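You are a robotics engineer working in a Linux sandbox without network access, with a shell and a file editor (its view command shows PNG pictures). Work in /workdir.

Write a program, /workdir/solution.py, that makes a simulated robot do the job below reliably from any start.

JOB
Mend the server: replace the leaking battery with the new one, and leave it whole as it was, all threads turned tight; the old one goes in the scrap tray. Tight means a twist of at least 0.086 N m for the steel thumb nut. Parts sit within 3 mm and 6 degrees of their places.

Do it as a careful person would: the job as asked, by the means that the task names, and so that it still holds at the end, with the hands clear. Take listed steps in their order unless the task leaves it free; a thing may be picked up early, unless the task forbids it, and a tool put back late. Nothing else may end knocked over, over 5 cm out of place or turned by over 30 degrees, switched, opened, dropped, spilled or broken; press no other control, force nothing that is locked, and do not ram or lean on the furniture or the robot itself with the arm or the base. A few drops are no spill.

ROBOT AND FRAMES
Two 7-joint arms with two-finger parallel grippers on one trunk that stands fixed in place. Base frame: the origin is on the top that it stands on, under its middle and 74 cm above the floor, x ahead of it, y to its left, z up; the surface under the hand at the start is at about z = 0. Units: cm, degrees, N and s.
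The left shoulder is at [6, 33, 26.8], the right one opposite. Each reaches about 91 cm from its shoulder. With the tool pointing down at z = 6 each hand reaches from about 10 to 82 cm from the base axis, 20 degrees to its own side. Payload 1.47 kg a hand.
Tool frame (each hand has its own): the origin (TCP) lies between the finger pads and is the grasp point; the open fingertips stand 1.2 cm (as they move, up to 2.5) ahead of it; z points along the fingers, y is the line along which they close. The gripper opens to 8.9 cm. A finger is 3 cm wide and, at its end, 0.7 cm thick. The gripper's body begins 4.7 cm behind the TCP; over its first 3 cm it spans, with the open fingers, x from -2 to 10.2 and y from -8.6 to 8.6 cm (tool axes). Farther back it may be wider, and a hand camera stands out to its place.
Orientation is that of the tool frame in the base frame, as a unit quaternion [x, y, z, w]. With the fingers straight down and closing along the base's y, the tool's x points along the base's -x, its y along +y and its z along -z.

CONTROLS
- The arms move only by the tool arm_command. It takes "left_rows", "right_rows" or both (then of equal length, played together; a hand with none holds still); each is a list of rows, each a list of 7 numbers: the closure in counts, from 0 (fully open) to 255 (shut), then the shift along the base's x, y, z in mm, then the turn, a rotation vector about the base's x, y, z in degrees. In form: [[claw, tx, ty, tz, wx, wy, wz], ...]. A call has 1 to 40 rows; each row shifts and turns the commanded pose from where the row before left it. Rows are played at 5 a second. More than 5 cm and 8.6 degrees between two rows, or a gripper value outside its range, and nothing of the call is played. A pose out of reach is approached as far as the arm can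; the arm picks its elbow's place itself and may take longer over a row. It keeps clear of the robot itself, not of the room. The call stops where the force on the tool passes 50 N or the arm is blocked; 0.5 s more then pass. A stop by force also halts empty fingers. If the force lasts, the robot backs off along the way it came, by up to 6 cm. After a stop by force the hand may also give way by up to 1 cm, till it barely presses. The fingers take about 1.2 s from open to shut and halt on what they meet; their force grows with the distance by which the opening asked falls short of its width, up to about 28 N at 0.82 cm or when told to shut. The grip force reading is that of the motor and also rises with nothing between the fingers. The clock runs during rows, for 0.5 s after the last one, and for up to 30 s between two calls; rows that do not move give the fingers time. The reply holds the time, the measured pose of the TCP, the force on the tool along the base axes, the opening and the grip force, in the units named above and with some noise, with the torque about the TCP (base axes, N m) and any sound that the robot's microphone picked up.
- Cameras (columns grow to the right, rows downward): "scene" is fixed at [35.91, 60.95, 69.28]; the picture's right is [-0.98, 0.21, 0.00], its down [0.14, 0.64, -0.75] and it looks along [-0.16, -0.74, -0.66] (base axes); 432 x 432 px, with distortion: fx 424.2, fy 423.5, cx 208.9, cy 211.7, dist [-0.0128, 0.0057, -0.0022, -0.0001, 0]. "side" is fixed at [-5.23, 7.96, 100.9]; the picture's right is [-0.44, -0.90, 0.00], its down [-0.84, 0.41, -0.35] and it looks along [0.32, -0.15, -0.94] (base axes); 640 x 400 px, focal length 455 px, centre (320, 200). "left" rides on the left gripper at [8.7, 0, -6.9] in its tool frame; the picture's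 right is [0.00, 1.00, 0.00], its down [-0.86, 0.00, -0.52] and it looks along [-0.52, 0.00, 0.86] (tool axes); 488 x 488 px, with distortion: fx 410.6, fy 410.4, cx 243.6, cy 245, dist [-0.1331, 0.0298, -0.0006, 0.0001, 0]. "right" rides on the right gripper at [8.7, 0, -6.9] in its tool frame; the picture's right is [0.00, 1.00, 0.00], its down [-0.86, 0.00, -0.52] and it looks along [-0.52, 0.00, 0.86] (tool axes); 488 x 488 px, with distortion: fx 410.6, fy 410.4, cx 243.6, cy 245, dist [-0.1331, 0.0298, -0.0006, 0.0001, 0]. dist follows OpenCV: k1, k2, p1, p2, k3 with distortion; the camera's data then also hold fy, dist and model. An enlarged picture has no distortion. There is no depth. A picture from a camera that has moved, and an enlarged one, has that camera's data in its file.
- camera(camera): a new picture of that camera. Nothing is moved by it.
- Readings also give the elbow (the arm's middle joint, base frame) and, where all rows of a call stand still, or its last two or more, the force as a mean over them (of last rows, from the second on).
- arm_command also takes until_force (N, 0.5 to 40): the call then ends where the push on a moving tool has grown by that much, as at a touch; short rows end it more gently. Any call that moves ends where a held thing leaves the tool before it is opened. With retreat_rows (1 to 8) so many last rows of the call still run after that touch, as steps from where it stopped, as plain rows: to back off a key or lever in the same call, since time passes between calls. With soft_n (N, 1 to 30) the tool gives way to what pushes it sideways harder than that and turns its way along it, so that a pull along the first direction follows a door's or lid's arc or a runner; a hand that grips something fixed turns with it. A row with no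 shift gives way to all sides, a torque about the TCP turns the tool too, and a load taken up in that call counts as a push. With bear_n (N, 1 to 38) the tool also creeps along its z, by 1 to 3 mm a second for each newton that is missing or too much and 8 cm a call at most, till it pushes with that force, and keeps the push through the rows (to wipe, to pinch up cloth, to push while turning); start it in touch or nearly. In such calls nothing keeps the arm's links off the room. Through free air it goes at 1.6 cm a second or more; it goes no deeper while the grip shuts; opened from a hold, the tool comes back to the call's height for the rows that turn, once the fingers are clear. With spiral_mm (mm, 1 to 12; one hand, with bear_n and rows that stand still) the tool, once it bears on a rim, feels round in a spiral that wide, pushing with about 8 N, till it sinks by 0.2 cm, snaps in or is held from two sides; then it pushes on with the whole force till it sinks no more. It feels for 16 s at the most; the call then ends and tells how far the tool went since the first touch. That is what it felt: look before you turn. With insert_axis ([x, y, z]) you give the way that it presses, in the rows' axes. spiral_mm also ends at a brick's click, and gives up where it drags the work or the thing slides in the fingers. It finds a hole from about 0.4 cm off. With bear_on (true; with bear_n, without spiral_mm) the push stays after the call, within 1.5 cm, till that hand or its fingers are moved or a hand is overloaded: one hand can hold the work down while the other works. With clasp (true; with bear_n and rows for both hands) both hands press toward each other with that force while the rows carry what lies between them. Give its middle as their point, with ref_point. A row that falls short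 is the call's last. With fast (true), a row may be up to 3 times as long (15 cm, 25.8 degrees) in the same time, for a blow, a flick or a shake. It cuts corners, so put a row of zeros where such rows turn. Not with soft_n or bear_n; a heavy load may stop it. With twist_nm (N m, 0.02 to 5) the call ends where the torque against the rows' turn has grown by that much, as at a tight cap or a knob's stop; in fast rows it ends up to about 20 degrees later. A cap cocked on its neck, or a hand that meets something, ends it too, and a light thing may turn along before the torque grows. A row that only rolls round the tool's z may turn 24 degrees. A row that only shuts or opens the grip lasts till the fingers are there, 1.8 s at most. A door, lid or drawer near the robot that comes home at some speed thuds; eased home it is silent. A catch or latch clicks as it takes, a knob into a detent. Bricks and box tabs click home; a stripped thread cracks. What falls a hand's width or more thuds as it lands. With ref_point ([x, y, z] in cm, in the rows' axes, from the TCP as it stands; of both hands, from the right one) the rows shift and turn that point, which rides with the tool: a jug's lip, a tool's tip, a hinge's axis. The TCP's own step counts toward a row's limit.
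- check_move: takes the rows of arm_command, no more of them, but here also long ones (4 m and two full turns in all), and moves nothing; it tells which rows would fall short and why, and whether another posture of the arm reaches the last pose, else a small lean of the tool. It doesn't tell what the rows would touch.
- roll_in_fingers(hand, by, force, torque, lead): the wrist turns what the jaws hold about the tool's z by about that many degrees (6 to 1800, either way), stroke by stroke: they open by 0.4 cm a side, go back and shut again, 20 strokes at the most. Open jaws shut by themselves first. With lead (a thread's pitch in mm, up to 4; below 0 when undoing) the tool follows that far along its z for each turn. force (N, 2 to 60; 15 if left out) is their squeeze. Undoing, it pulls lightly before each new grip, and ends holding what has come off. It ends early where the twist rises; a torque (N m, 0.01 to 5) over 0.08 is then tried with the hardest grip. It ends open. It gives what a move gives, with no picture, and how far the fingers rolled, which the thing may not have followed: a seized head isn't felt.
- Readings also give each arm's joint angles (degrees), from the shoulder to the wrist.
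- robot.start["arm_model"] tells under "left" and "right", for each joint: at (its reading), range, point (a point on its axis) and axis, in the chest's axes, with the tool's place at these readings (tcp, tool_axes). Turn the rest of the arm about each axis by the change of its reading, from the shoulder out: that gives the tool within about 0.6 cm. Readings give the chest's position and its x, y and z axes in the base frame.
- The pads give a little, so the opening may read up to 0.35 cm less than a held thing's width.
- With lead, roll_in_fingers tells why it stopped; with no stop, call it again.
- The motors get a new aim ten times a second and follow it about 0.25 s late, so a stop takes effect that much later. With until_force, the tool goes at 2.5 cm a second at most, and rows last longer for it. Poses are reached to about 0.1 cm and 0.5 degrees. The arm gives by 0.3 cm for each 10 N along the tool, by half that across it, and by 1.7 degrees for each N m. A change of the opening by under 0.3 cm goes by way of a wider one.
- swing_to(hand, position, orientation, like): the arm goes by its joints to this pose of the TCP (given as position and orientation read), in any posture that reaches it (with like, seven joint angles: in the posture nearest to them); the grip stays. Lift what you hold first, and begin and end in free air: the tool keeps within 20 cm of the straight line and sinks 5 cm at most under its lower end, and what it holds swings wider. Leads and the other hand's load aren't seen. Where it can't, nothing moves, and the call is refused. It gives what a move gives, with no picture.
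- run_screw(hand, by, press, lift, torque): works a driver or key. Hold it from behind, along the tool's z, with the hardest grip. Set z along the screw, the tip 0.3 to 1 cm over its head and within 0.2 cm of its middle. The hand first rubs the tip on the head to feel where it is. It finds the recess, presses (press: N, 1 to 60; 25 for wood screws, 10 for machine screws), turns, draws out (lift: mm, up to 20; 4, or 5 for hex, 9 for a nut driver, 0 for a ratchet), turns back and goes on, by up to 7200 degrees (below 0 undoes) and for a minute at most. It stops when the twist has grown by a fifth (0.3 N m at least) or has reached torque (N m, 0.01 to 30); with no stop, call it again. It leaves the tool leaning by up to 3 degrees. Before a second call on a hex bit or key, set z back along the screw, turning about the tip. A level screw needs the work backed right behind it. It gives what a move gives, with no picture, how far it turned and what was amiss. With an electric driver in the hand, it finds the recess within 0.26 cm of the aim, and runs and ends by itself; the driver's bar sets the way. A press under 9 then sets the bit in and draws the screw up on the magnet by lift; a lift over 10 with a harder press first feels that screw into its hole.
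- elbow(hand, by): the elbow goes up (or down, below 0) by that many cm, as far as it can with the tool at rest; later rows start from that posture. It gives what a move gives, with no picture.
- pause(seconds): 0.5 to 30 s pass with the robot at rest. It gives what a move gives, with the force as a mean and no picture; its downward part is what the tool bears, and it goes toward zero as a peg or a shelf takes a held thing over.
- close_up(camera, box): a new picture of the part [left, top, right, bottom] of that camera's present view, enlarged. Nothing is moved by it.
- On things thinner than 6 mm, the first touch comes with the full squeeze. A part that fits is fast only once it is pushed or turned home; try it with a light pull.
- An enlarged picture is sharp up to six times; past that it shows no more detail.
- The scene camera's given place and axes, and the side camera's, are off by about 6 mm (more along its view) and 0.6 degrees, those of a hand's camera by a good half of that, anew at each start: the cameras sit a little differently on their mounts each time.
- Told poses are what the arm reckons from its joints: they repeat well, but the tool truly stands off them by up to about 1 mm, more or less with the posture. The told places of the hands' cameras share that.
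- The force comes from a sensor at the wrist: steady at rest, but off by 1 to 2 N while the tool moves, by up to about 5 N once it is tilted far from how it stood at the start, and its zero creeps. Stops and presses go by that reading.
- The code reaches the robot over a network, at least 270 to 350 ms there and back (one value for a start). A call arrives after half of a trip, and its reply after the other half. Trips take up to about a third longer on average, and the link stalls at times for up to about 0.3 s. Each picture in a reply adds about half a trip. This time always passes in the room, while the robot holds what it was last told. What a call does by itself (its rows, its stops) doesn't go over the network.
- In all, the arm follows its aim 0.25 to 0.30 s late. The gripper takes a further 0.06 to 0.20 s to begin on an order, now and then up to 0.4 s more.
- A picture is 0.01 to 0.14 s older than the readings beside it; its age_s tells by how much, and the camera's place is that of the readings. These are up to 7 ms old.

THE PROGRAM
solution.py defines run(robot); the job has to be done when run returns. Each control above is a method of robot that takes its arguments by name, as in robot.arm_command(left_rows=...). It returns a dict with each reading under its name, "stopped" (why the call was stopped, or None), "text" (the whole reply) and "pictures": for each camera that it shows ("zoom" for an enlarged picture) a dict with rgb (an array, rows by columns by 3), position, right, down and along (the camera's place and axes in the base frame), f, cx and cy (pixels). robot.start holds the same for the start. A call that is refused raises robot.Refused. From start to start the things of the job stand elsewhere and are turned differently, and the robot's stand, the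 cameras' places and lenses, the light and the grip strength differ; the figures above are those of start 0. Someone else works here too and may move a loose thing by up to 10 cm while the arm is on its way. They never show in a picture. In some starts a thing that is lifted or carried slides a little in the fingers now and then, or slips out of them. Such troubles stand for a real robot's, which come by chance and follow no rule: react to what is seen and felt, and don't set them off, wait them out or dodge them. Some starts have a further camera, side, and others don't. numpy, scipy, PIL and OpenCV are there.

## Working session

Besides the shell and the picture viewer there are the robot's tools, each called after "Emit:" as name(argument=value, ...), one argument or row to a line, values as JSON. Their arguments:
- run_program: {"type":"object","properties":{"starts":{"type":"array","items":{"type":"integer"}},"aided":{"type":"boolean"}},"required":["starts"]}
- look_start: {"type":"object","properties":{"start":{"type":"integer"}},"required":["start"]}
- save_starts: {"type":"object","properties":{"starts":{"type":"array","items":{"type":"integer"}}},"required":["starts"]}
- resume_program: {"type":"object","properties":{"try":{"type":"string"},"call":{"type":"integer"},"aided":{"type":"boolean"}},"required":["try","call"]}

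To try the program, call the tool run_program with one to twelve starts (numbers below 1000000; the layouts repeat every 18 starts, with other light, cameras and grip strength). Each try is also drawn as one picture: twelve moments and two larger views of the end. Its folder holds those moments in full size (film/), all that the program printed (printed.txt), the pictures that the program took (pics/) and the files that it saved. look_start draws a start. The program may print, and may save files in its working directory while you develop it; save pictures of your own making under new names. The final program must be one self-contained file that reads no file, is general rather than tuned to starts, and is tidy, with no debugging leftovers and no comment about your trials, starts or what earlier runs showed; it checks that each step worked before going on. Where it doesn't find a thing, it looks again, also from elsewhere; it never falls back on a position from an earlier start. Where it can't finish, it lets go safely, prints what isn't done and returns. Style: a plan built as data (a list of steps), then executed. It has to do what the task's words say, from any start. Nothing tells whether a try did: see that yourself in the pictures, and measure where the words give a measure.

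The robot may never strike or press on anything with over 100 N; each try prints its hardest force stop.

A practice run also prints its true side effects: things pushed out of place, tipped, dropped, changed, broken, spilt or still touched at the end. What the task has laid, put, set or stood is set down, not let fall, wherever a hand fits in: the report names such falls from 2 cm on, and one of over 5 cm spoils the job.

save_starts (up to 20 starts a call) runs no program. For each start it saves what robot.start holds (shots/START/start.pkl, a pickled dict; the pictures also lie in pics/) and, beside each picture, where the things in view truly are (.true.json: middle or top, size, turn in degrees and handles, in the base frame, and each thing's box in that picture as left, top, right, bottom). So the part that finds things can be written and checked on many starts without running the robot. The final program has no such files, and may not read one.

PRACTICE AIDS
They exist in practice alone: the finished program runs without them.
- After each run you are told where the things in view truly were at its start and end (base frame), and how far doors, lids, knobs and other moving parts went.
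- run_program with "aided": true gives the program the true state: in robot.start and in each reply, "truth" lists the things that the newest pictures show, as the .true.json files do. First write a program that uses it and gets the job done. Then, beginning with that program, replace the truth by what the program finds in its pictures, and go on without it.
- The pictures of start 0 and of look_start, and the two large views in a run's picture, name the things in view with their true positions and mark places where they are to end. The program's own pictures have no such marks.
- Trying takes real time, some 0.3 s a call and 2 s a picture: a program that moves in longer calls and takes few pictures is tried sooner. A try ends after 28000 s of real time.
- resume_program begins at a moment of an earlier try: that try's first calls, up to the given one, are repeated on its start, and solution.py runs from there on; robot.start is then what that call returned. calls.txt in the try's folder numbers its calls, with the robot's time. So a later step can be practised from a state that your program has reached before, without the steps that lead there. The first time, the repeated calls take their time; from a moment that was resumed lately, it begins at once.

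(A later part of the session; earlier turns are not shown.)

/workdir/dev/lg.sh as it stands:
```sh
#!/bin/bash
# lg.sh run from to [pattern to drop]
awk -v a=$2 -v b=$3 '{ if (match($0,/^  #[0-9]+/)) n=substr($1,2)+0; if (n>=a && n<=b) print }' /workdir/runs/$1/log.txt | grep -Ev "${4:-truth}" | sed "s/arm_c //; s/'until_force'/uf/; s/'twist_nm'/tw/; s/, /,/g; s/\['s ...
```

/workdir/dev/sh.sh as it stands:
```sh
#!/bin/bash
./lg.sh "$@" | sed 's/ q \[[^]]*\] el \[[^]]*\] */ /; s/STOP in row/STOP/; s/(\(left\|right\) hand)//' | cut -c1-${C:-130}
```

Emit:
run_program(
  starts=[19,20,22,23,33,47,7,30,24,26,27,31],
  aided=true,
)

```text
start 19: the program ran to its end; ended at 1384 s after 729 calls; force stops 0; side effects: none; picture: runs/026_start19/film.png
truly, at the start (base frame, cm): server base middle [30.1, 20.5, 4.4], turned -127.0 degrees; new battery middle [18.3, 11.0, 1.0], turned -60.0 degrees; server cover middle [30.1, 20.5, 5.7], turned -127.0 degrees; steel thumb nut middle [33.4, 24.9, 8.5], turned -127.0 degrees; steel thumb nut middle [26.8, 16.1, 8.5], turned -127.0 degrees; scrap tray top [16.5, -12.4, 0.3], turned 36.0 degrees; coffee mug middle [47.1, 57.0, 4.8], turned 168.0 degrees; server leaflet middle [54.8, 25.2, 13.3], turned -89.0 degrees; scrap tray middle [16.5, -12.4, 1.5], turned 36.0 degrees; pen pot middle [71.5, 58.0, 4.9], turned -90.0 degrees
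truly, at the end (base frame, cm): server base middle [30.2, 20.4, 4.4], turned -121.0 degrees; new battery middle [30.2, 20.4, 2.0], turned -120.0 degrees; server cover middle [30.3, 20.4, 5.7], turned -120.0 degrees; steel thumb nut middle [33.0, 25.1, 8.5], turned 92.0 degrees; steel thumb nut middle [27.4, 15.7, 8.5], turned 79.0 degrees; leaking battery middle [16.4, -12.2, 1.4], turned -143.0 degrees; scrap tray top [16.5, -12.4, 0.3], turned 36.0 degrees; server leaflet middle [54.8, 25.2, 13.3], turned -89.0 degrees; scrap tray middle [16.5, -12.4, 1.5], turned 36.0 degrees
The server is mended.
setbacks: ['#278 the leaking battery slipped out of the fingers'] cpu 48 wall 1622

start 20: the program ran to its end; ended at 1346 s after 720 calls; force stops 0; side effects: none; picture: runs/026_start20/film.png
truly, at the start (base frame, cm): server base middle [17.4, 11.0, 4.4], turned -142.0 degrees; new battery middle [30.2, 9.6, 1.0], turned -100.0 degrees; main board middle [17.4, 11.0, 4.9], turned -142.0 degrees; server cover middle [17.4, 11.0, 5.7], turned -142.0 degrees; steel thumb nut middle [21.8, 14.4, 8.5], turned -142.0 degrees; steel thumb nut middle [13.1, 7.6, 8.5], turned -142.0 degrees; leaking battery middle [17.4, 11.0, 2.0], turned -142.0 degrees; scrap tray top [21.4, -26.1, 0.3], turned 31.0 degrees; server leaflet middle [56.4, -4.8, 13.3], turned -83.0 degrees; coffee mug middle [47.1, 47.0, 4.8], turned 168.0 degrees; scrap tray middle [21.4, -26.1, 1.5], turned 31.0 degrees; pen pot middle [71.5, 48.0, 4.9], turned -90.0 degrees
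truly, at the end (base frame, cm): server base middle [17.9, 12.1, 4.4], turned -147.0 degrees; new battery middle [17.9, 12.0, 2.0], turned -147.0 degrees; main board middle [17.9, 12.1, 4.9], turned -147.0 degrees; server cover middle [17.9, 12.1, 5.7], turned -148.0 degrees; steel thumb nut middle [22.5, 15.0, 8.5], turned 58.0 degrees; steel thumb nut middle [13.3, 9.1, 8.5], turned 63.0 degrees; leaking battery middle [22.4, -25.7, 1.4], turned -150.0 degrees; scrap tray top [21.4, -26.1, 0.3], turned 31.0 degrees; server leaflet middle [56.4, -4.8, 13.3], turned -83.0 degrees
The server is mended.
setbacks: ['#444 the drive board is not where it was'] cpu 38 wall 1628

start 22: the program ran to its end; ended at 738 s after 388 calls; force stops 0; side effects: none; picture: runs/026_start22/film.png
truly, at the start (base frame, cm): server base middle [26.2, -25.9, 4.4], turned -73.0 degrees; new battery middle [9.4, -18.7, 1.0], turned 9.0 degrees; server cover middle [26.2, -25.9, 5.7], turned -73.0 degrees; steel thumb nut middle [24.6, -20.6, 8.5], turned -73.0 degrees; steel thumb nut middle [27.8, -31.2, 8.5], turned -73.0 degrees; scrap tray top [16.5, -48.8, 0.3], turned -6.0 degrees; server leaflet middle [52.1, -25.7, 13.3], turned -106.0 degrees; scrap tray middle [16.5, -48.8, 1.5], turned -6.0 degrees; box file middle [59.5, -75.0, 18.0], turned -90.0 degrees; coffee mug middle [42.1, 22.0, 4.8], turned 168.0 degrees
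truly, at the end (base frame, cm): server base middle [26.2, -25.9, 4.4], turned -73.0 degrees; new battery middle [32.0, -53.9, 1.0], turned -60.0 degrees; battery clamp middle [52.0, 6.0, 1.4], turned 0.0 degrees; main board middle [36.0, -2.0, 1.1], turned -150.0 degrees; drive board middle [18.0, -5.9, 0.8], turned -120.0 degrees; server cover middle [26.0, 8.0, 4.7], turned -30.0 degrees; steel thumb nut middle [34.0, -15.9, 0.7], turned 119.0 degrees; steel thumb nut middle [26.0, -9.9, 0.7], turned 89.0 degrees; leaking battery middle [16.9, -48.9, 1.4], turned 174.0 degrees; scrap tray top [16.5, -48.8, 0.3], turned -6.0 degrees; scrap tray middle [16.5, -48.8, 1.5], turned -6.0 degrees; box file middle [59.5, -75.2, 18.0], turned -89.0 degrees; server leaflet middle [52.1, -25.7, 13.3], turned -106.0 degrees
Could not clear up: the right arm cannot reach there.
Stopped: the right arm cannot reach there. Not done: put in the new battery; put back the battery clamp; put back the main board; put back the drive board; put back the cover; screw the left nut on tight; screw the right nut on tight; take the hands clear.
setbacks: ['#364 the right arm cannot reach there', '#367 the right arm cannot reach there', '#370 the right arm cannot reach there', '#373 the right arm cannot reach there', '#376 the right arm cannot reach there', '#379 the right arm cannot reach there', '#382 the right arm cannot reach there', '#385 the right arm cannot reach there', '#388 the right arm cannot reach there'] cpu 23 wall 842

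start 23: the program ran to its end; ended at 1465 s after 752 calls; force stops 0; side effects: none; picture: runs/026_start23/film.png
truly, at the start (base frame, cm): server base middle [11.3, 13.3, 4.4], turned -120.0 degrees; new battery middle [16.1, -8.8, 1.0], turned -55.0 degrees; main board middle [11.3, 13.3, 4.9], turned -120.0 degrees; server cover middle [11.3, 13.3, 5.7], turned -120.0 degrees; steel thumb nut middle [14.0, 18.0, 8.5], turned -120.0 degrees; steel thumb nut middle [8.5, 8.5, 8.5], turned -120.0 degrees; scrap tray top [29.5, 15.3, 0.3], turned 135.0 degrees; server leaflet middle [60.9, 3.2, 13.3], turned -89.0 degrees; coffee mug middle [47.1, 52.0, 4.8], turned 168.0 degrees; scrap tray middle [29.5, 15.3, 1.5], turned 135.0 degrees
truly, at the end (base frame, cm): server base middle [11.6, 13.6, 4.4], turned -118.0 degrees; new battery middle [11.6, 13.6, 2.0], turned -118.0 degrees; main board middle [11.6, 13.6, 4.9], turned -118.0 degrees; server cover middle [11.7, 13.6, 5.7], turned -118.0 degrees; steel thumb nut middle [14.2, 18.5, 8.5], turned 40.0 degrees; steel thumb nut middle [9.1, 8.7, 8.5], turned -10.0 degrees; leaking battery middle [29.5, 15.3, 1.4], turned -45.0 degrees; scrap tray top [29.5, 15.3, 0.3], turned 135.0 degrees; server leaflet middle [60.9, 3.2, 13.3], turned -89.0 degrees; scrap tray middle [29.5, 15.3, 1.5], turned 135.0 degrees
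The server is mended.
setbacks: ['#241 the left arm cannot reach there', '#296 the main board slipped out of the fingers'] cpu 36 wall 1812

start 33: the program ran to its end; ended at 1285 s after 685 calls; force stops 0; side effects: none; picture: runs/026_start33/film.png
truly, at the start (base frame, cm): server base middle [22.8, -21.6, 4.4], turned -77.0 degrees; new battery middle [21.1, -37.0, 1.0], turned -16.0 degrees; server cover middle [22.8, -21.6, 5.7], turned -77.0 degrees; steel thumb nut middle [21.6, -16.2, 8.5], turned -77.0 degrees; steel thumb nut middle [24.0, -26.9, 8.5], turned -77.0 degrees; server leaflet middle [48.4, -19.3, 13.3], turned -102.0 degrees; coffee mug middle [47.0, 17.0, 4.8], turned 168.0 degrees
truly, at the end (base frame, cm): server base middle [22.6, -22.1, 4.4], turned -76.0 degrees; new battery middle [22.6, -22.1, 2.0], turned -76.0 degrees; server cover middle [22.7, -22.2, 5.7], turned -75.0 degrees; steel thumb nut middle [21.3, -16.8, 8.5], turned 143.0 degrees; steel thumb nut middle [24.0, -27.4, 8.5], turned 142.0 degrees; leaking battery middle [15.0, -52.1, 1.4], turned -28.0 degrees; scrap tray top [14.9, -51.8, 0.3], turned -28.0 degrees; server leaflet middle [48.4, -19.3, 13.3], turned -102.0 degrees
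The server is mended.
setbacks: [] cpu 26 wall 1645

start 47: the program ran to its end; ended at 1323 s after 704 calls; force stops 0; side effects: none; picture: runs/026_start47/film.png
truly, at the start (base frame, cm): server base middle [21.5, -36.3, 4.4], turned -95.0 degrees; new battery middle [9.9, -50.8, 1.0], turned 177.0 degrees; server cover middle [21.5, -36.3, 5.7], turned -95.0 degrees; steel thumb nut middle [22.0, -30.9, 8.5], turned -95.0 degrees; steel thumb nut middle [21.0, -41.8, 8.5], turned -95.0 degrees; scrap tray top [28.7, -56.6, 0.3], turned 9.0 degrees; coffee mug middle [47.1, 7.0, 4.8], turned 168.0 degrees; scrap tray middle [28.7, -56.6, 1.5], turned 9.0 degrees
truly, at the end (base frame, cm): server base middle [21.6, -35.7, 4.4], turned -99.0 degrees; new battery middle [21.7, -35.7, 2.0], turned -99.0 degrees; server cover middle [21.7, -35.7, 5.7], turned -99.0 degrees; steel thumb nut middle [22.5, -30.3, 8.5], turned -14.0 degrees; steel thumb nut middle [20.8, -41.1, 8.5], turned 82.0 degrees; leaking battery middle [28.7, -56.7, 1.4], turned 9.0 degrees; coffee mug middle [47.1, 7.0, 4.8], turned 168.0 degrees
The server is mended.
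setbacks: [] cpu 26 wall 1744

start 7: the program ran to its end; ended at 1325 s after 707 calls; force stops 0; side effects: none; picture: runs/026_start7/film.png
truly, at the start (base frame, cm): server base middle [27.2, 17.0, 4.4], turned -143.0 degrees; new battery middle [24.7, -2.7, 1.0], turned -42.0 degrees; main board middle [27.2, 17.0, 4.9], turned -143.0 degrees; server cover middle [27.2, 17.0, 5.7], turned -143.0 degrees; steel thumb nut middle [31.5, 20.4, 8.5], turned -143.0 degrees; steel thumb nut middle [22.8, 13.7, 8.5], turned -143.0 degrees; scrap tray top [16.6, -15.8, 0.3], turned 10.0 degrees; coffee mug middle [47.1, 52.0, 4.8], turned 168.0 degrees; server leaflet middle [51.9, 13.0, 13.3], turned -76.0 degrees; pen pot middle [71.5, 53.0, 4.9], turned -90.0 degrees
truly, at the end (base frame, cm): server base middle [27.3, 17.0, 4.4], turned -143.0 degrees; new battery middle [27.4, 17.0, 2.0], turned -143.0 degrees; main board middle [27.3, 17.1, 4.9], turned -143.0 degrees; server cover middle [27.4, 17.0, 5.7], turned -144.0 degrees; steel thumb nut middle [31.8, 20.3, 8.5], turned 79.0 degrees; steel thumb nut middle [22.9, 13.8, 8.5], turned 64.0 degrees; leaking battery middle [16.7, -15.9, 1.4], turned 8.0 degrees; scrap tray top [16.6, -15.8, 0.3], turned 10.0 degrees; server leaflet middle [51.9, 13.0, 13.3], turned -76.0 degrees; scrap tray middle [16.6, -15.8, 1.5], turned 10.0 degrees
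The server is mended.
setbacks: ['#471 the cover is not where it was'] cpu 36 wall 1623

start 30: the program ran to its end; ended at 1324 s after 715 calls; force stops 0; side effects: none; picture: runs/026_start30/film.png
truly, at the start (base frame, cm): server base middle [12.4, -12.7, 4.4], turned -58.0 degrees; new battery middle [30.4, -22.6, 1.0], turned 76.0 degrees; server cover middle [12.4, -12.7, 5.7], turned -58.0 degrees; steel thumb nut middle [9.5, -8.0, 8.5], turned -58.0 degrees; steel thumb nut middle [15.2, -17.4, 8.5], turned -58.0 degrees; scrap tray top [23.3, -38.4, 0.3], turned -14.0 degrees; server leaflet middle [52.7, -17.1, 13.3], turned -107.0 degrees; box file middle [64.5, -70.0, 18.0], turned -90.0 degrees; scrap tray middle [23.3, -38.4, 1.5], turned -14.0 degrees; coffee mug middle [47.0, 27.0, 4.8], turned 168.0 degrees
truly, at the end (base frame, cm): server base middle [12.3, -12.5, 4.4], turned -58.0 degrees; new battery middle [12.3, -12.5, 2.0], turned -58.0 degrees; server cover middle [12.3, -12.5, 5.7], turned -58.0 degrees; steel thumb nut middle [9.4, -7.8, 8.5], turned 152.0 degrees; steel thumb nut middle [15.2, -17.1, 8.5], turned 158.0 degrees; leaking battery middle [23.1, -38.5, 1.4], turned -134.0 degrees; scrap tray top [23.3, -38.4, 0.3], turned -14.0 degrees; server leaflet middle [52.7, -17.1, 13.3], turned -107.0 degrees; coffee mug middle [47.0, 27.0, 4.8], turned 168.0 degrees
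The server is mended.
setbacks: [] cpu 28 wall 1730

start 24: the program ran to its end; ended at 1984 s after 1105 calls; force stops 0; side effects: none; picture: runs/026_start24/film.png
truly, at the start (base frame, cm): server base middle [31.3, 13.9, 4.4], turned -50.0 degrees; new battery middle [12.0, 6.1, 1.0], turned -144.0 degrees; main board middle [31.3, 13.9, 4.9], turned -50.0 degrees; server cover middle [31.3, 13.9, 5.7], turned -50.0 degrees; steel thumb nut middle [27.8, 18.1, 8.5], turned -50.0 degrees; steel thumb nut middle [34.9, 9.7, 8.5], turned -50.0 degrees; scrap tray top [22.0, -24.1, 0.3], turned -26.0 degrees; server leaflet middle [52.6, 3.2, 13.3], turned -84.0 degrees; scrap tray middle [22.0, -24.1, 1.5], turned -26.0 degrees
truly, at the end (base frame, cm): server base middle [32.4, 14.1, 4.4], turned -39.0 degrees; new battery middle [32.4, 14.1, 2.0], turned -39.0 degrees; server cover middle [32.4, 14.0, 5.7], turned -39.0 degrees; steel thumb nut middle [28.1, 17.6, 8.5], turned -36.0 degrees; steel thumb nut middle [36.7, 10.6, 8.5], turned 176.0 degrees; leaking battery middle [22.1, -24.4, 1.4], turned -26.0 degrees; scrap tray top [22.0, -24.1, 0.3], turned -26.0 degrees; server leaflet middle [64.5, 5.3, 13.3], turned -107.0 degrees; scrap tray middle [22.0, -24.1, 1.5], turned -26.0 degrees
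The server is mended.
setbacks: ['#98 the views of the server do not agree', '#280 the views of the server do not agree', '#423 the left nut slipped out of the fingers', '#500 the server is not where it was'] cpu 78 wall 2294

start 26: the program ran to its end; ended at 1242 s after 672 calls; force stops 0; side effects: none; picture: runs/026_start26/film.png
truly, at the start (base frame, cm): server base middle [16.7, -7.3, 4.4], turned -168.0 degrees; new battery middle [31.2, -13.4, 1.0], turned 166.0 degrees; battery clamp middle [16.7, -7.3, 2.4], turned -168.0 degrees; main board middle [16.7, -7.3, 4.9], turned -168.0 degrees; server cover middle [16.7, -7.3, 5.7], turned -168.0 degrees; steel thumb nut middle [22.1, -6.2, 8.5], turned -168.0 degrees; steel thumb nut middle [11.3, -8.5, 8.5], turned -168.0 degrees; scrap tray top [28.8, -24.2, 0.3], turned -15.0 degrees; server leaflet middle [52.9, -15.5, 13.3], turned -76.0 degrees; box file middle [64.5, -70.0, 18.0], turned -90.0 degrees; scrap tray middle [28.8, -24.2, 1.5], turned -15.0 degrees; coffee mug middle [47.1, 27.0, 4.8], turned 168.0 degrees
truly, at the end (base frame, cm): server base middle [16.4, -7.3, 4.4], turned -168.0 degrees; new battery middle [16.4, -7.4, 2.0], turned -168.0 degrees; battery clamp middle [16.4, -7.3, 2.4], turned -169.0 degrees; main board middle [16.4, -7.3, 4.9], turned -168.0 degrees; drive board middle [16.4, -7.3, 6.8], turned -168.0 degrees; server cover middle [16.4, -7.3, 5.7], turned -168.0 degrees; steel thumb nut middle [21.8, -6.2, 8.5], turned 172.0 degrees; steel thumb nut middle [11.1, -8.4, 8.5], turned -175.0 degrees; leaking battery middle [29.5, -24.4, 1.4], turned 165.0 degrees; scrap tray top [28.8, -24.2, 0.3], turned -15.0 degrees; server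 leaflet middle [52.9, -15.5, 13.3], turned -76.0 degrees; scrap tray middle [28.8, -24.2, 1.5], turned -15.0 degrees
The server is mended.
setbacks: ['#600 the server is not where it was'] cpu 28 wall 1575

start 27: the program ran to its end; ended at 1263 s after 653 calls; force stops 0; side effects: none; picture: runs/026_start27/film.png
truly, at the start (base frame, cm): server base middle [31.7, 22.6, 4.4], turned -78.0 degrees; new battery middle [21.7, 9.7, 1.0], turned 83.0 degrees; main board middle [31.7, 22.6, 4.9], turned -78.0 degrees; server cover middle [31.7, 22.6, 5.7], turned -78.0 degrees; steel thumb nut middle [30.6, 28.0, 8.5], turned -78.0 degrees; steel thumb nut middle [32.8, 17.2, 8.5], turned -78.0 degrees; server leaflet middle [52.6, 15.7, 13.3], turned -96.0 degrees; coffee mug middle [47.1, 57.0, 4.8], turned 168.0 degrees
truly, at the end (base frame, cm): server base middle [31.4, 22.2, 4.4], turned -77.0 degrees; new battery middle [31.4, 22.2, 2.0], turned -77.0 degrees; main board middle [31.4, 22.2, 4.9], turned -77.0 degrees; server cover middle [31.5, 22.2, 5.7], turned -77.0 degrees; steel thumb nut middle [30.1, 27.6, 8.5], turned 134.0 degrees; steel thumb nut middle [32.7, 16.9, 8.5], turned 145.0 degrees; leaking battery middle [15.8, -15.7, 1.4], turned -36.0 degrees; scrap tray top [16.0, -15.5, 0.3], turned -37.0 degrees; server leaflet middle [52.6, 15.7, 13.3], turned -96.0 degrees; scrap tray middle [16.0, -15.5, 1.5], turned -37.0 degrees
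The server is mended.
setbacks: ['#356 the left arm cannot reach there', '#365 the left arm cannot reach there'] cpu 23 wall 1568

start 31: the program ran to its end; ended at 987 s after 543 calls; force stops 0; side effects: none; picture: runs/026_start31/film.png
truly, at the start (base frame, cm): server base middle [36.0, 13.0, 4.4], turned -145.0 degrees; new battery middle [27.2, 0.0, 1.0], turned 128.0 degrees; main board middle [36.0, 13.0, 4.9], turned -145.0 degrees; server cover middle [36.0, 13.0, 5.7], turned -145.0 degrees; steel thumb nut middle [40.5, 16.2, 8.5], turned -145.0 degrees; steel thumb nut middle [31.5, 9.9, 8.5], turned -145.0 degrees; leaking battery middle [36.0, 13.0, 2.0], turned -145.0 degrees; scrap tray top [26.1, -23.1, 0.3], turned 11.0 degrees; server leaflet middle [57.4, -5.1, 13.3], turned -93.0 degrees; coffee mug middle [47.0, 47.0, 4.8], turned 168.0 degrees; scrap tray middle [26.1, -23.1, 1.5], turned 11.0 degrees
truly, at the end (base frame, cm): server base middle [36.2, 13.0, 4.4], turned -145.0 degrees; new battery middle [36.2, 13.0, 2.0], turned -145.0 degrees; battery clamp middle [36.3, 13.0, 2.4], turned -145.0 degrees; main board middle [36.3, 13.0, 4.9], turned -145.0 degrees; drive board middle [10.8, 8.8, 0.8], turned 61.0 degrees; server cover middle [52.0, 29.0, 4.7], turned 0.0 degrees; steel thumb nut middle [38.0, 1.0, 0.7], turned -87.0 degrees; steel thumb nut middle [34.0, 25.1, 0.7], turned 114.0 degrees; leaking battery middle [26.3, -23.2, 1.4], turned 11.0 degrees; scrap tray top [26.1, -23.1, 0.3], turned 11.0 degrees; server leaflet middle [57.4, -5.1, 13.3], turned -93.0 degrees; scrap tray middle [26.1, -23.1, 1.5], turned 11.0 degrees
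Stopped: the fingers missed the drive board. Not done: put back the drive board; put back the cover; screw the left nut on tight; screw the right nut on tight; take the hands clear.
setbacks: ['#403 the drive board is not where it was', '#451 the fingers missed the drive board', '#464 the fingers missed the drive board', '#480 the fingers missed the drive board', '#493 the fingers missed the drive board', '#506 the fingers missed the drive board', '#522 the fingers missed the drive board', '#539 the fingers missed the drive board'] cpu 55 wall 1082
```

```bash
cd /workdir/dev; cp -r src old/src_026; W=420 ./lg.sh 026_start22 326 364 'truth|colour_share|= fit|calibrate' | sed 's/ F \[[^]]*\] Tz [-0-9.]*//' | cut -c1-190; grep limit ../runs/026_start22/log.txt; echo; W=400 C=150 ./sh.sh 026_start31 400 452 'sightings|colour_share|truth|= fit|^  #4[0-3]'; grep -E "#44[0-9] truth" ../runs/026_start31/log.txt | tail -1 | grep -o "('drivboar[^)]*)"
```

```text
  #326 t632 r 2  <16.84 -48.83 6.87 y173.5 T178.8> w 3.67 q [44,24,-113,157,-145,-38,-94] el [17,-30,54]  
  #327 t633 r 1  <16.84 -48.84 6.84 y173.9 T178.7> w 3.67 q [42,24,-112,157,-145,-39,-94] el [17,-30,54]  
  #328 t639 r 28 {uf: 3.0} <16.90 -48.92 3.80 y174.0 T178.8> w 3.67 q [29,19,-97,157,-144,-31,-94] el [16,-33,55] STOP in row 23 (right hand): the force on the tool changed by as much as was
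 = lower <16.85 -48.84 0.29 y173.8 t0.0,0.0> -0.90 -> 0.12 
  #329 t640 r 1  <16.90 -48.92 3.80 y174.0 T178.8> w 5.11 q [29,19,-97,157,-144,-31,-94] el [16,-33,55]  
  #330 t642 r 2  <16.98 -48.89 6.63 y174.2 T178.8> w 5.11 q [42,23,-110,156,-146,-38,-92] el [16,-30,55]  
 > inspect leaking battery <16.96 -48.93 0.00 y174.0 T178.8>
  #332 t645 r 5  <16.93 -48.86 6.64 y174.0 T179.7> w 8.84 q [44,22,-114,157,-146,-37,-94] el [16,-30,55]  
== STEP put in the new battery call 333
 = choose new battery -> 45.04 rightF G3.7E <26.22 -25.95 0.96 y-72.9 t-0.0,-0.0> True 
 = choose new battery -> 18.06 rightF G3.7 <32.00 -53.95 0.00 y-60.0 t0.0,0.0> False (3.4s)
 > adopt rightF
  #335 t655 r 26  <32.14 -6.83 33.04 y-170.2 T179.7> w 8.84 q [105,37,-97,93,-143,-92,-2] el [6,-15,50]  
  #336 swing_to REFUSED it found no way there; nothing moved {'hand': 'right','position': [32.14295090390225,-6.857049096097747,32.99999999999999],'like': [-6.970374275391241,16.334923683835
  #337 swing_to REFUSED it found no way there; nothing moved {'hand': 'right','position': [52.48080144723987,0.1399472448126744,66.94127810065038],'like': [49.16481286230438,26.7174618419175
  #338 t659 swing r 0  <32.48 18.18 46.17 y-164.4 T93.9> w 8.84 q [76,31,-54,93,-68,-88,-7] el [14,-17,50]  
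  #339 t661 swing r 0  <52.51 0.17 66.91 y-160.7 T30.0> w 8.84 q [49,27,-15,92,10,-88,-11] el [19,-21,51]  
  #340 t666 swing r 0  <32.08 -6.87 32.98 y-100.1 T179.9> w 8.84 q [-6,16,65,90,166,-83,-20] el [16,-29,54]  
 > inspect new battery <9.71 -18.63 3.03 y11.7 T150.0>
  #342 t671 r 19  <11.95 -14.15 24.95 y11.8 T179.8> w 8.84 q [-39,40,140,139,155,-75,-77] el [20,-40,52]  
 > grasp new battery G3.7
  #344 t673 r 1  <11.91 -14.11 24.97 y11.8 T179.8> w 5.11 q [-39,40,139,139,155,-75,-77] el [20,-40,52]  
  #346 t677 r 9  <11.62 -18.43 11.35 y9.2 T149.7> w 5.11 q [-34,36,90,146,165,-56,-115] el [23,-38,50]  
  #348 t680 r 5  <11.63 -18.40 6.14 y9.2 T149.9> w 5.11 q [-24,42,79,148,154,-49,-109] el [27,-37,48]  
  #349 t681 r 2  <11.55 -18.46 6.14 y9.2 T150.0> w 5.11 q [-24,42,79,148,155,-49,-109] el [27,-37,48]  
  #350 t682 r 1  <11.55 -18.46 6.14 y9.2 T149.9> w 5.11 q [-24,42,79,148,155,-49,-109] el [27,-37,48]  
  #351 t685 r 10 {uf: 6.0} <9.73 -18.80 3.01 y9.3 T149.8> w 5.11 q [-18,44,73,150,151,-42,-105] el [28,-35,47]  
  #352 t687 r 1  <9.76 -18.79 3.02 y9.3 T150.0> w 3.67 q [-18,44,73,150,151,-42,-105] el [28,-35,47]  
  #354 t692 r 18 {uf: 5} <9.75 -18.77 11.39 y9.1 T149.9> w 3.67 q [-35,42,97,150,161,-55,-106] el [25,-40,49]  
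 = lifts -> True 
 > set_down new battery <32.00 -53.95 0.00 y-60.0 t0.0,0.0>
 > poise <32.00 -53.95 0.00 y-60.0 t0.0,0.0> 2.20
  #356 t701 r 34  <32.13 -54.22 5.00 y-59.8 T150.0> w 3.67 q [-88,74,74,101,131,-85,-118] el [12,-61,34]  
 = HOLD new battery <1.24 0.00 2.78 y0.0 T150.0> change [0. 0. 0. 0. 0. 0.] None
  #359 t704 r 2  <32.15 -54.22 5.20 y-59.9 T150.1> w 3.67 q [-88,72,73,101,132,-84,-119] el [12,-61,34]  
  #360 t705 r 1  <32.14 -54.22 5.19 y-59.9 T150.1> w 3.67 q [-88,72,73,101,132,-84,-119] el [12,-61,34]  
  #361 t709 r 21 {uf: 3.0} <32.16 -54.23 3.04 y-59.8 T150.0> w 3.67 q [-87,74,71,100,131,-82,-119] el [12,-61,33] STOP in row 17 (right hand): the force on the tool changed by as much as was
 = lower <32.00 -53.95 0.00 y-60.0 t0.0,0.0> -0.90 -> 0.01 
  #362 t711 r 1  <32.16 -54.23 3.04 y-59.8 T150.0> w 5.11 q [-87,74,71,100,131,-82,-119] el [12,-61,33]  
  #363 t712 r 2  <32.87 -55.54 5.97 y-59.9 T150.1> w 5.11 q [-86,70,70,96,135,-84,-123] el [13,-61,35]  
 > find new battery
 > views_round new battery 27
 > adopt rightN
  #364 CHECK right hand would fall short: row 6,7,8 (row 6: joint 5,6 at its end (1 is at the shoulder); short by 0.4 cm and 0.0 degrees; another posture of the arm reaches the last pose)
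!! SETBACK the right arm cannot reach there
 > recover
limit -69.0 casts [array([-0.01, -0.04]), array([ 0.  , -0.04])]

 = sits main board -> True 
== STEP put back the drive board call 400
 = choose drive board -> 0.11 leftN G2.2E <36.31 12.97 5.96 y-145.0 t0.0,-0.1> True 
 > adopt leftN
 > calibrate drive board
 > inspect drive board <18.00 8.98 3.00 y60.0 T180.0>
!! SETBACK the drive board is not where it was
 > recover
 > find drive board
 > views_round drive board 27
 > adopt leftN
 > calibrate drive board
 = views_round drive board 27 -> v410,414,418,422 
 = run -> (<10.04 8.95 -0.23 y-119.1 t-1.9,1.2> 0.73) (4.7s)
 > views_round drive board 12.40 -1
 > adopt leftN
 > calibrate drive board
 = views_round drive board 12.40 -1 -> v426,430,434,438 
 = run -> (<9.96 8.95 -0.25 y60.9 t-0.6,0.3> 0.74) (4.9s)
 = found <9.96 8.95 0.00 y60.9 t0.0,0.0> -> None 
 = choose drive board -> 42.17 leftN G2.2E <36.31 12.97 5.96 y-145.0 t0.0,-0.1> True 
 = choose drive board -> 14.31 leftN G4.0 <24.00 0.98 0.00 y-60.0 t0.0,0.0> False (3.6s)
 > adopt leftN
 > calibrate drive board
 > inspect drive board <10.33 9.61 2.24 y60.9 T180.0>
  #440 t795 l 21  <13.88 7.70 10.96 y60.9 T179.8> w 8.8 F [0.0,-0.4,-0.1] Tz 0.0 
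 > grasp drive board G4.0
  #442 t797 l 1  <13.88 7.69 10.95 y60.9 T179.8> w 5.39 F [0.0,-0.3,-0.5] Tz 0.0 
  #444 t800 l 6  <10.48 9.70 10.95 y60.9 T179.8> w 5.39 F [0.1,-0.3,0.0] Tz 0.0 
  #446 t802 l 6  <10.44 9.68 4.50 y60.9 T179.8> w 5.39 F [-0.1,-0.1,-0.1] Tz 0.0 
  #447 t804 l 2  <10.45 9.66 4.52 y60.9 T179.8> w 5.39 F [0.1,-0.3,-0.1] Tz 0.0 
  #448 t805 l 2  <10.45 9.66 4.60 y60.9 T179.8> w 5.39 F [-0.1,-0.2,-0.2] Tz 0.0 
  #449 t806 l 1  <10.47 9.65 4.60 y60.9 T179.7> w 5.39 F [0.0,-0.2,0.0] Tz 0.0 
  #450 t808 l 7 {uf: 6.0} <10.39 9.71 2.41 y61.0 T179.6> w 5.39 F [0.0,-0.4,-0.2] Tz 0.0 
  #451 t811 l 1  <10.43 9.62 2.70 y61.0 T179.7> w 2.2 F [-0.6,0.3,2.9] Tz -0.04 
!! SETBACK the fingers missed the drive board
 > recover
  #452 t812 l 1  <10.43 9.64 2.68 y61.0 T179.7> w 3.12 F [-0.1,-0.2,-0.3] Tz 0.0 
('drivboar', [9.9, 9.0, 0.8], 61.0, 0)
```

View /workdir/runs/026_start24/film.png

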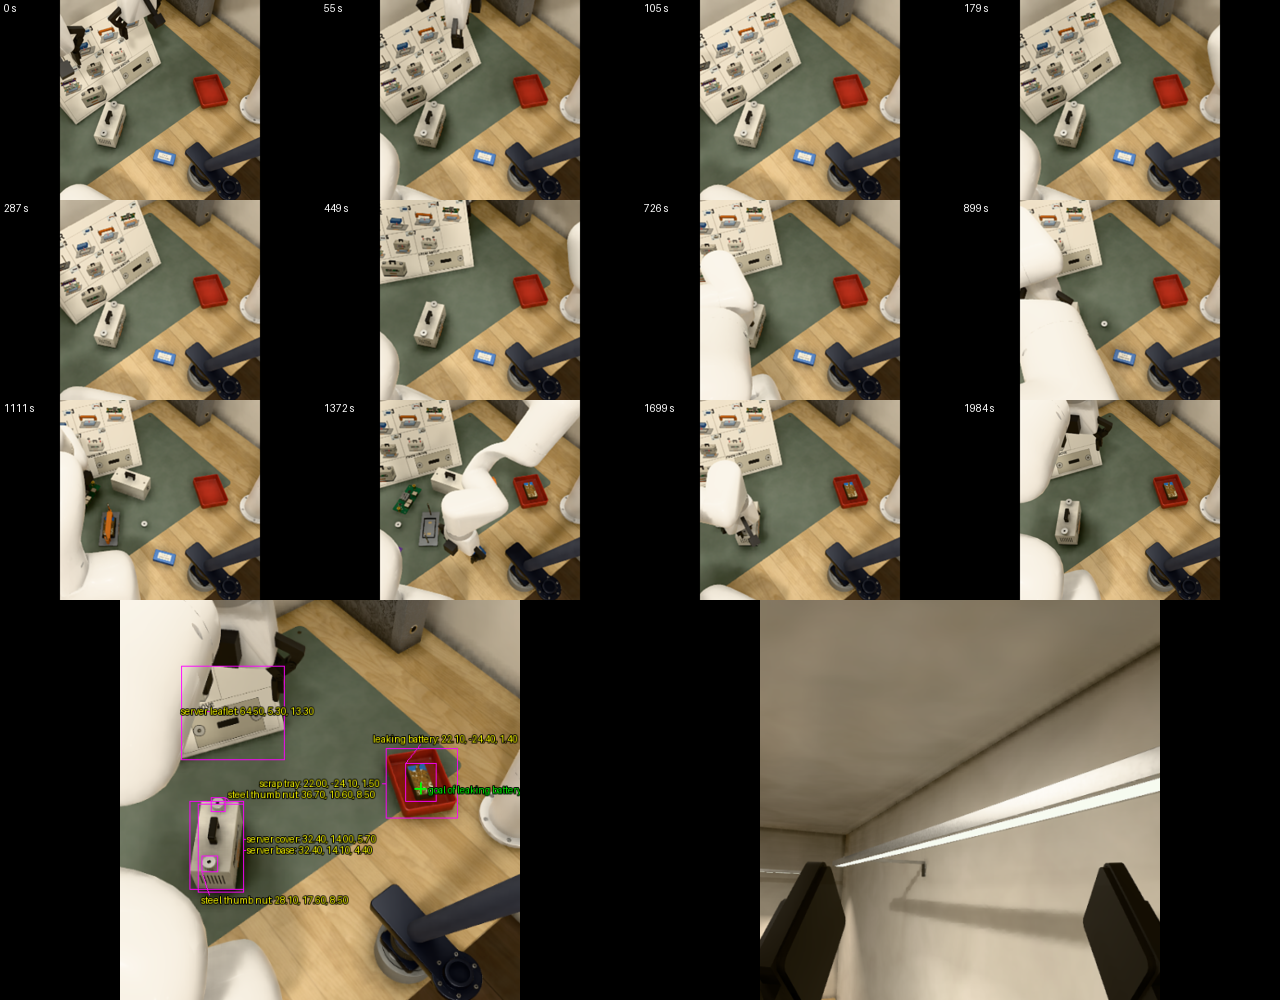

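```bash
cd /workdir/dev; grep -E "SETBACK|STEP|sightings.*server|found|> (adopt|find|calib)|STOP|CHECK" ../runs/026_start24/log.txt | awk '/unscrew the right/{exit} {print}' | uniq | cut -c1-170 | sed 's/v[0-9,]* //; s/ t0.0,0.0//g' | head -60; awk '/sightings.*server/{c++} c==1&&/= fit/{print; if(++k==12) exit}' ../runs/026_start24/log.txt | cut -c1-120
```

```text
== STEP find the server, the new battery and the scrap tray call 0
 > adopt rightN
 > adopt leftN
 = sightings server (25 0) -> (<31.50 13.50 0.00 y132.0> <54.50 67.50 0.00 y174.0> <63.50 67.50 0.00 y18.0> <1.00 39.50 0.0
 = found <71.94 -22.78 -0.00 y76.5 t-0.0,0.0> -> None 
 = found <22.22 -24.14 -0.02 y153.5 t-0.0,0.0> -> None 
 = found <12.38 6.02 -0.01 y35.1 t-0.0,-0.0> -> None 
 > adopt rightN
 > calibrate server
!! SETBACK the views of the server do not agree
 > find server
 > adopt rightN
 = sightings server [ 71.94 -22.78] -> (<65.44 -4.28 0.00 y108.0> <63.44 -16.78 0.00 y66.0> <60.44 0.22 0.00 y96.0> <58.44 -11
 > adopt rightN
 > adopt leftN
 = sightings server [ 71.94 -22.78] -> (<31.44 13.72 0.00 y132.0> <71.94 -21.28 0.00 y66.0> <62.44 -63.28 0.00 y174.0 t0.0,
 = found <72.47 -21.50 0.00 y76.1 t-0.0,0.0> -> None 
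 > adopt rightN
 > adopt leftN
 = sightings server (25 0) -> (<31.50 13.50 0.00 y132.0> <57.50 67.00 0.00 y0.0> <63.50 67.50 0.00 y12.0> <1.00 39
 = found <71.99 -22.79 -0.00 y76.5 t-0.0,0.0> -> None 
 = found <22.23 -24.16 -0.02 y153.5 t-0.0,0.0> -> None 
 = found <12.34 6.04 -0.01 y34.8 t-0.0,-0.0> -> None 
 > adopt rightN
 > calibrate server
!! SETBACK the views of the server do not agree
 > find server
 > adopt rightN
 = sightings server [ 71.99 -22.79] -> (<59.99 -16.79 0.00 y162.0> <65.49 -23.79 0.00 y96.0> <66.49 -15.29 0.00 y84.0> <57.49 
 = found <58.21 -7.62 0.00 y68.1 t-0.0,0.0> -> None 
 > adopt rightN
 > adopt leftN
 = sightings server (25 0) -> (<31.50 13.50 0.00 y132.0> <54.50 67.50 0.00 y174.0> <0.50 40.00 0.00 y36.0> <63.50 
 = found <31.23 14.24 -0.04 y130.3 t-0.0,-0.0> -> None 
 = found <21.88 -24.30 -0.00 y153.6 t-0.0,0.0> -> None 
 = found <12.40 6.03 -0.01 y34.8 t-0.0,-0.0> -> None 
 > adopt leftN
 > calibrate server
== STEP unscrew the left nut and lay it aside call 390
 > adopt leftN
 > calibrate server
!! SETBACK the left nut slipped out of the fingers
 > find left nut
 > adopt leftN
 > calibrate left nut
 > adopt leftN
 > calibrate left nut
 = found <27.83 18.07 8.34 y132.1 t-1.1,0.5> -> None 
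 > adopt leftN
 > calibrate server
  #474 t815 arm_c l 9 {'until_force': 2.5} <27.69 18.02 11.18 y115.7 T179.8> w 2.12 F [-2.2, -0.6, -0.1] Tz -0.1 q [14, -34, 23, 166, 18, 47, 137] el [-7, 34, 54] STOP in
  #478 t828 arm_c l 9 {'until_force': 2.5} <27.88 18.01 11.41 y116.0 T179.5> w 2.12 F [-1.4, -2.5, 0.2] Tz 0.0 q [14, -34, 23, 166, 18, 48, 137] el [-6, 34, 54] STOP in r
  #493 t864 arm_c l 21 {'until_force': 3.0} <26.05 3.87 2.79 y-119.9 T179.6> w 2.12 F [-0.8, 1.2, 0.3] Tz 0.0 q [58, 3, -2, 153, 1, 24, -66] el [10, 27, 56] STOP in row 1
 = fit v39 P55 <31.80 14.25 0.00 y132.0 t0.0,0.0> -> (<31.73 14.24 -0.05 y130.4 t-0.1,-0.0> 0.73) 
 = fit v48 P55 <30.98 13.53 0.00 y132.0 t0.0,0.0> -> (<31.11 13.45 -0.01 y130.4 t-0.0,-0.0> 0.72) 
 = fit v42 P55 <31.28 14.31 0.00 y132.0 t0.0,0.0> -> (<31.23 14.22 -0.04 y130.4 t-0.0,-0.0> 0.75) 
 = fit v60 P55 <0.55 40.50 0.00 y24.0 t0.0,0.0> -> (<0.31 40.58 0.00 y22.4 t0.0,0.0> 0.17) 
 = fit v45 P55 <0.75 40.05 0.00 y18.7 t0.0,0.0> -> (<1.13 39.88 0.00 y20.7 t0.0,0.0> 0.23) 
 = fit v5 P55 <0.20 37.40 0.00 y14.8 t0.0,0.0> -> (<0.20 37.40 0.00 y14.8 t0.0,0.0> 0.00) 
 = fit v5 P55 <73.03 -21.50 0.00 y62.7 t0.0,0.0> -> (<72.91 -21.57 -0.00 y63.0 t0.0,0.0> 0.30) 
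 = fit v20 P55 <69.76 -21.89 0.00 y72.0 t0.0,0.0> -> (<69.61 -21.92 0.00 y72.4 t0.0,-0.0> 0.23) 
 = fit v8 P55 <72.00 -22.79 0.00 y76.5 t0.0,0.0> -> (<71.94 -22.78 -0.00 y76.5 t-0.0,0.0> 0.85) 
 = fit v5 P55 <66.82 -27.33 0.00 y8.9 t0.0,0.0> -> (<66.84 -27.20 -0.00 y7.7 t0.0,-0.0> 0.27) 
 = fit v20 P55 <64.93 -27.29 0.00 y10.7 t0.0,0.0> -> (<64.91 -27.26 -0.00 y11.4 t0.0,-0.0> 0.17) 
 = fit v32 P55 <65.99 -27.82 0.00 y18.0 t0.0,0.0> -> (<66.02 -27.69 -0.00 y18.8 t-0.0,-0.0> 0.15) 
```

```bash
cd /workdir/dev; for a in 24:500 26:600; do s=${a%:*}; n=${a#*:}; W=400 C=150 ./sh.sh 026_start$s $((n-3)) $n 'sightings|truth'; grep -E "#$n truth" ../runs/026_start$s/log.txt | grep -o "('servbase[^)]*)"; done; grep -B2 -h "cannot reach" ../runs/026_start2[37]/log.txt | cut -c1-200; W=400 C=130 ./sh.sh 026_start24 412 423 'sightings|truth';  W=400 C=130 ./sh.sh 026_start24 466 486 'sightings|truth'
```

```text
  #499 t872 l 13  <34.18 13.63 14.40 y-168.7 T179.6> w 8.8 F [-1.0,0.7,-0.2] Tz 0.0 
 = fit v500 P48 <32.13 14.51 0.00 y-42.6 t0.0,0.0> -> (<32.14 14.48 0.00 y-39.7 t0.0,0.0> 0.30) 
!! SETBACK the server is not where it was
 > recover
('servbase', [32.2, 14.6, 4.4], -37.0, 0)
  #599 t1100 r 40  <13.90 -7.10 14.60 y-152.0 T179.7> w 8.8 F [0.7,0.4,-0.8] Tz 0.0 
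 = fit v600 P54 <16.75 -7.10 0.00 y-168.1 t0.0,0.0> -> (<16.71 -7.20 0.06 y-168.3 t0.0,-0.0> 0.37) 
!! SETBACK the server is not where it was
 > recover
('servbase', [16.5, -7.3, 4.4], -168.0, 0)
 > poise <34.00 37.41 0.00 y-30.0 t0.0,0.0> 2.20
  #241 CHECK left hand would fall short: row 10 (row 10: the arm would meet the robot's body; short by 0.8 cm and 2.0 degrees; another posture of the arm reaches the last pose)
!! SETBACK the left arm cannot reach there
--
 > inspect main board <7.20 60.45 3.27 y0.0 T180.0>
  #356 CHECK left hand would fall short: row 22, 23 (row 22: joint 1, 2 at its end (1 is at the shoulder); short by 4.0 cm and 0.0 degrees; another posture of the arm reaches the last pose)
!! SETBACK the left arm cannot reach there
--
  #364 t698 arm_c l 5  <7.10 60.30 24.83 y-179.2 T179.7> w 4.35 F [-0.2, 0.0, 0.2] Tz -0.01 q [-176, 90, 134, 141, -53, 116, 155] el [-23, 39, 30]  
  #365 CHECK left hand would fall short: row 4, 5, 6, 7 (row 4: joint 1, 2 at its end (1 is at the shoulder); short by 1.2 cm and 0.0 degrees; another posture of the arm reaches the last pose)
!! SETBACK the left arm cannot reach there
  #412 t684 l 15  <27.80 18.11 10.92 y115.7 T179.7> w 2.12 F [-3.5,4.5,1.9] Tz -0.01 
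  #413 t688 l 15  <27.84 18.07 10.93 y175.2 T179.7> w 3.04 F [-0.3,1.5,0.1] Tz -0.01 
  #414 t693 l 15  <27.84 18.11 10.97 y115.5 T179.9> w 2.2 F [-0.8,2.1,0.1] Tz -0.01 
  #415 t697 l 15  <27.84 18.08 10.93 y175.3 T179.8> w 3.08 F [-0.6,1.1,-0.5] Tz -0.02 
  #416 t702 l 15  <27.82 18.12 10.98 y115.5 T179.6> w 2.16 F [-0.3,1.0,-0.4] Tz 0.02 
  #417 t708 l 15  <27.85 18.09 11.05 y175.6 T179.9> w 3.08 F [-0.5,1.3,-0.1] Tz 0.0 
  #418 t712 l 15  <27.87 18.10 11.10 y115.6 T179.7> w 2.08 F [-0.8,1.7,0.1] Tz -0.01 
  #419 t716 l 15  <27.88 18.08 11.12 y175.4 T179.9> w 3.0 F [-0.5,1.2,-0.1] Tz 0.0 
  #420 t720 l 15  <27.83 18.09 11.13 y115.9 T179.8> w 2.2 F [-1.3,0.8,-0.2] Tz 0.0 
  #421 t723 l 9 {uf: 2.5} <27.84 18.07 11.87 y115.7 T179.8> w 2.2 F [-0.7,1.3,-0.3] Tz 0.0 
  #423 t726 l 4  <27.80 18.13 14.86 y115.7 T179.7> w 0.0 F [-0.7,1.3,0.0] Tz 0.0 
!! SETBACK the left nut slipped out of the fingers
 > recover
  #466 t802 l 7  <27.68 18.16 14.59 y175.6 T179.7> w 3.56 F [-0.8,0.9,-0.3] Tz 0.0 
  #468 t804 l 3  <27.70 18.14 12.79 y175.8 T179.7> w 3.56 F [-0.7,1.1,0.0] Tz -0.01 
  #469 t805 l 2  <27.77 18.07 12.70 y175.8 T179.7> w 3.56 F [-0.8,1.0,-0.1] Tz 0.0 
  #470 t806 l 1  <27.77 18.07 12.70 y175.8 T179.7> w 3.56 F [-0.8,1.1,-0.1] Tz 0.0 
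  #471 t808 l 5 {uf: 6.0} <27.75 18.12 11.20 y175.8 T179.7> w 3.56 F [-0.8,0.9,0.0] Tz 0.0 
  #472 t810 l 1  <27.75 18.13 11.21 y175.6 T179.7> w 2.16 F [-0.8,2.0,0.1] Tz -0.02 
 = take_hold left nut 1 -> 300.00 
  #473 t814 l 15  <27.72 18.07 11.20 y115.7 T179.7> w 2.12 F [-3.4,-1.7,-0.2] Tz -0.25 
  #474 t815 l 9 {uf: 2.5} <27.69 18.02 11.18 y115.7 T179.8> w 2.12 F [-2.2,-0.6,-0.1] Tz -0.1 STOP 2 : the force on the tool chang
  #475 t816 l 1  <27.77 18.09 11.20 y115.7 T179.4> w 2.12 F [-6.9,-0.5,4.1] Tz -0.15 
  #476 t821 l 15  <27.91 18.08 11.13 y175.5 T179.5> w 3.04 F [-0.3,-0.1,-0.2] Tz 0.01 
  #477 t826 l 15  <27.90 17.95 11.25 y116.1 T179.5> w 2.12 F [-2.1,-2.6,1.5] Tz 0.0 
  #478 t828 l 9 {uf: 2.5} <27.88 18.01 11.41 y116.0 T179.5> w 2.12 F [-1.4,-2.5,0.2] Tz 0.0 STOP 5 : the force on the tool changed
  #479 t829 l 1  <27.87 17.99 11.24 y116.0 T179.5> w 2.12 F [-1.5,-3.2,1.2] Tz 0.0 
  #480 t834 l 15  <27.83 18.16 11.11 y175.6 T179.7> w 3.04 F [-1.0,0.9,-0.3] Tz 0.0 
  #481 t838 l 15  <27.85 18.04 11.15 y115.6 T179.6> w 2.12 F [-2.4,-2.5,1.5] Tz -0.01 
  #482 t841 l 9 {uf: 2.5} <27.87 18.22 11.80 y115.8 T179.4> w 2.12 F [-0.9,1.0,-0.5] Tz 0.0 
  #484 t843 l 4  <27.82 18.16 14.78 y115.8 T179.4> w 2.12 F [-0.7,0.9,-0.7] Tz -0.01 
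 = choose left nut -> 0.68 leftN G2.1E <26.00 3.88 0.00 y-120.0 t0.0,0.0> True (1.2s)
 > set_down left nut <26.00 3.88 0.00 y-120.0 t0.0,0.0>
 > poise <26.00 3.88 0.00 y-120.0 t0.0,0.0> 2.20
  #486 t853 l 35  <25.98 3.99 4.79 y-120.0 T179.5> w 2.12 F [-0.6,0.8,-0.3] Tz 0.0 
```

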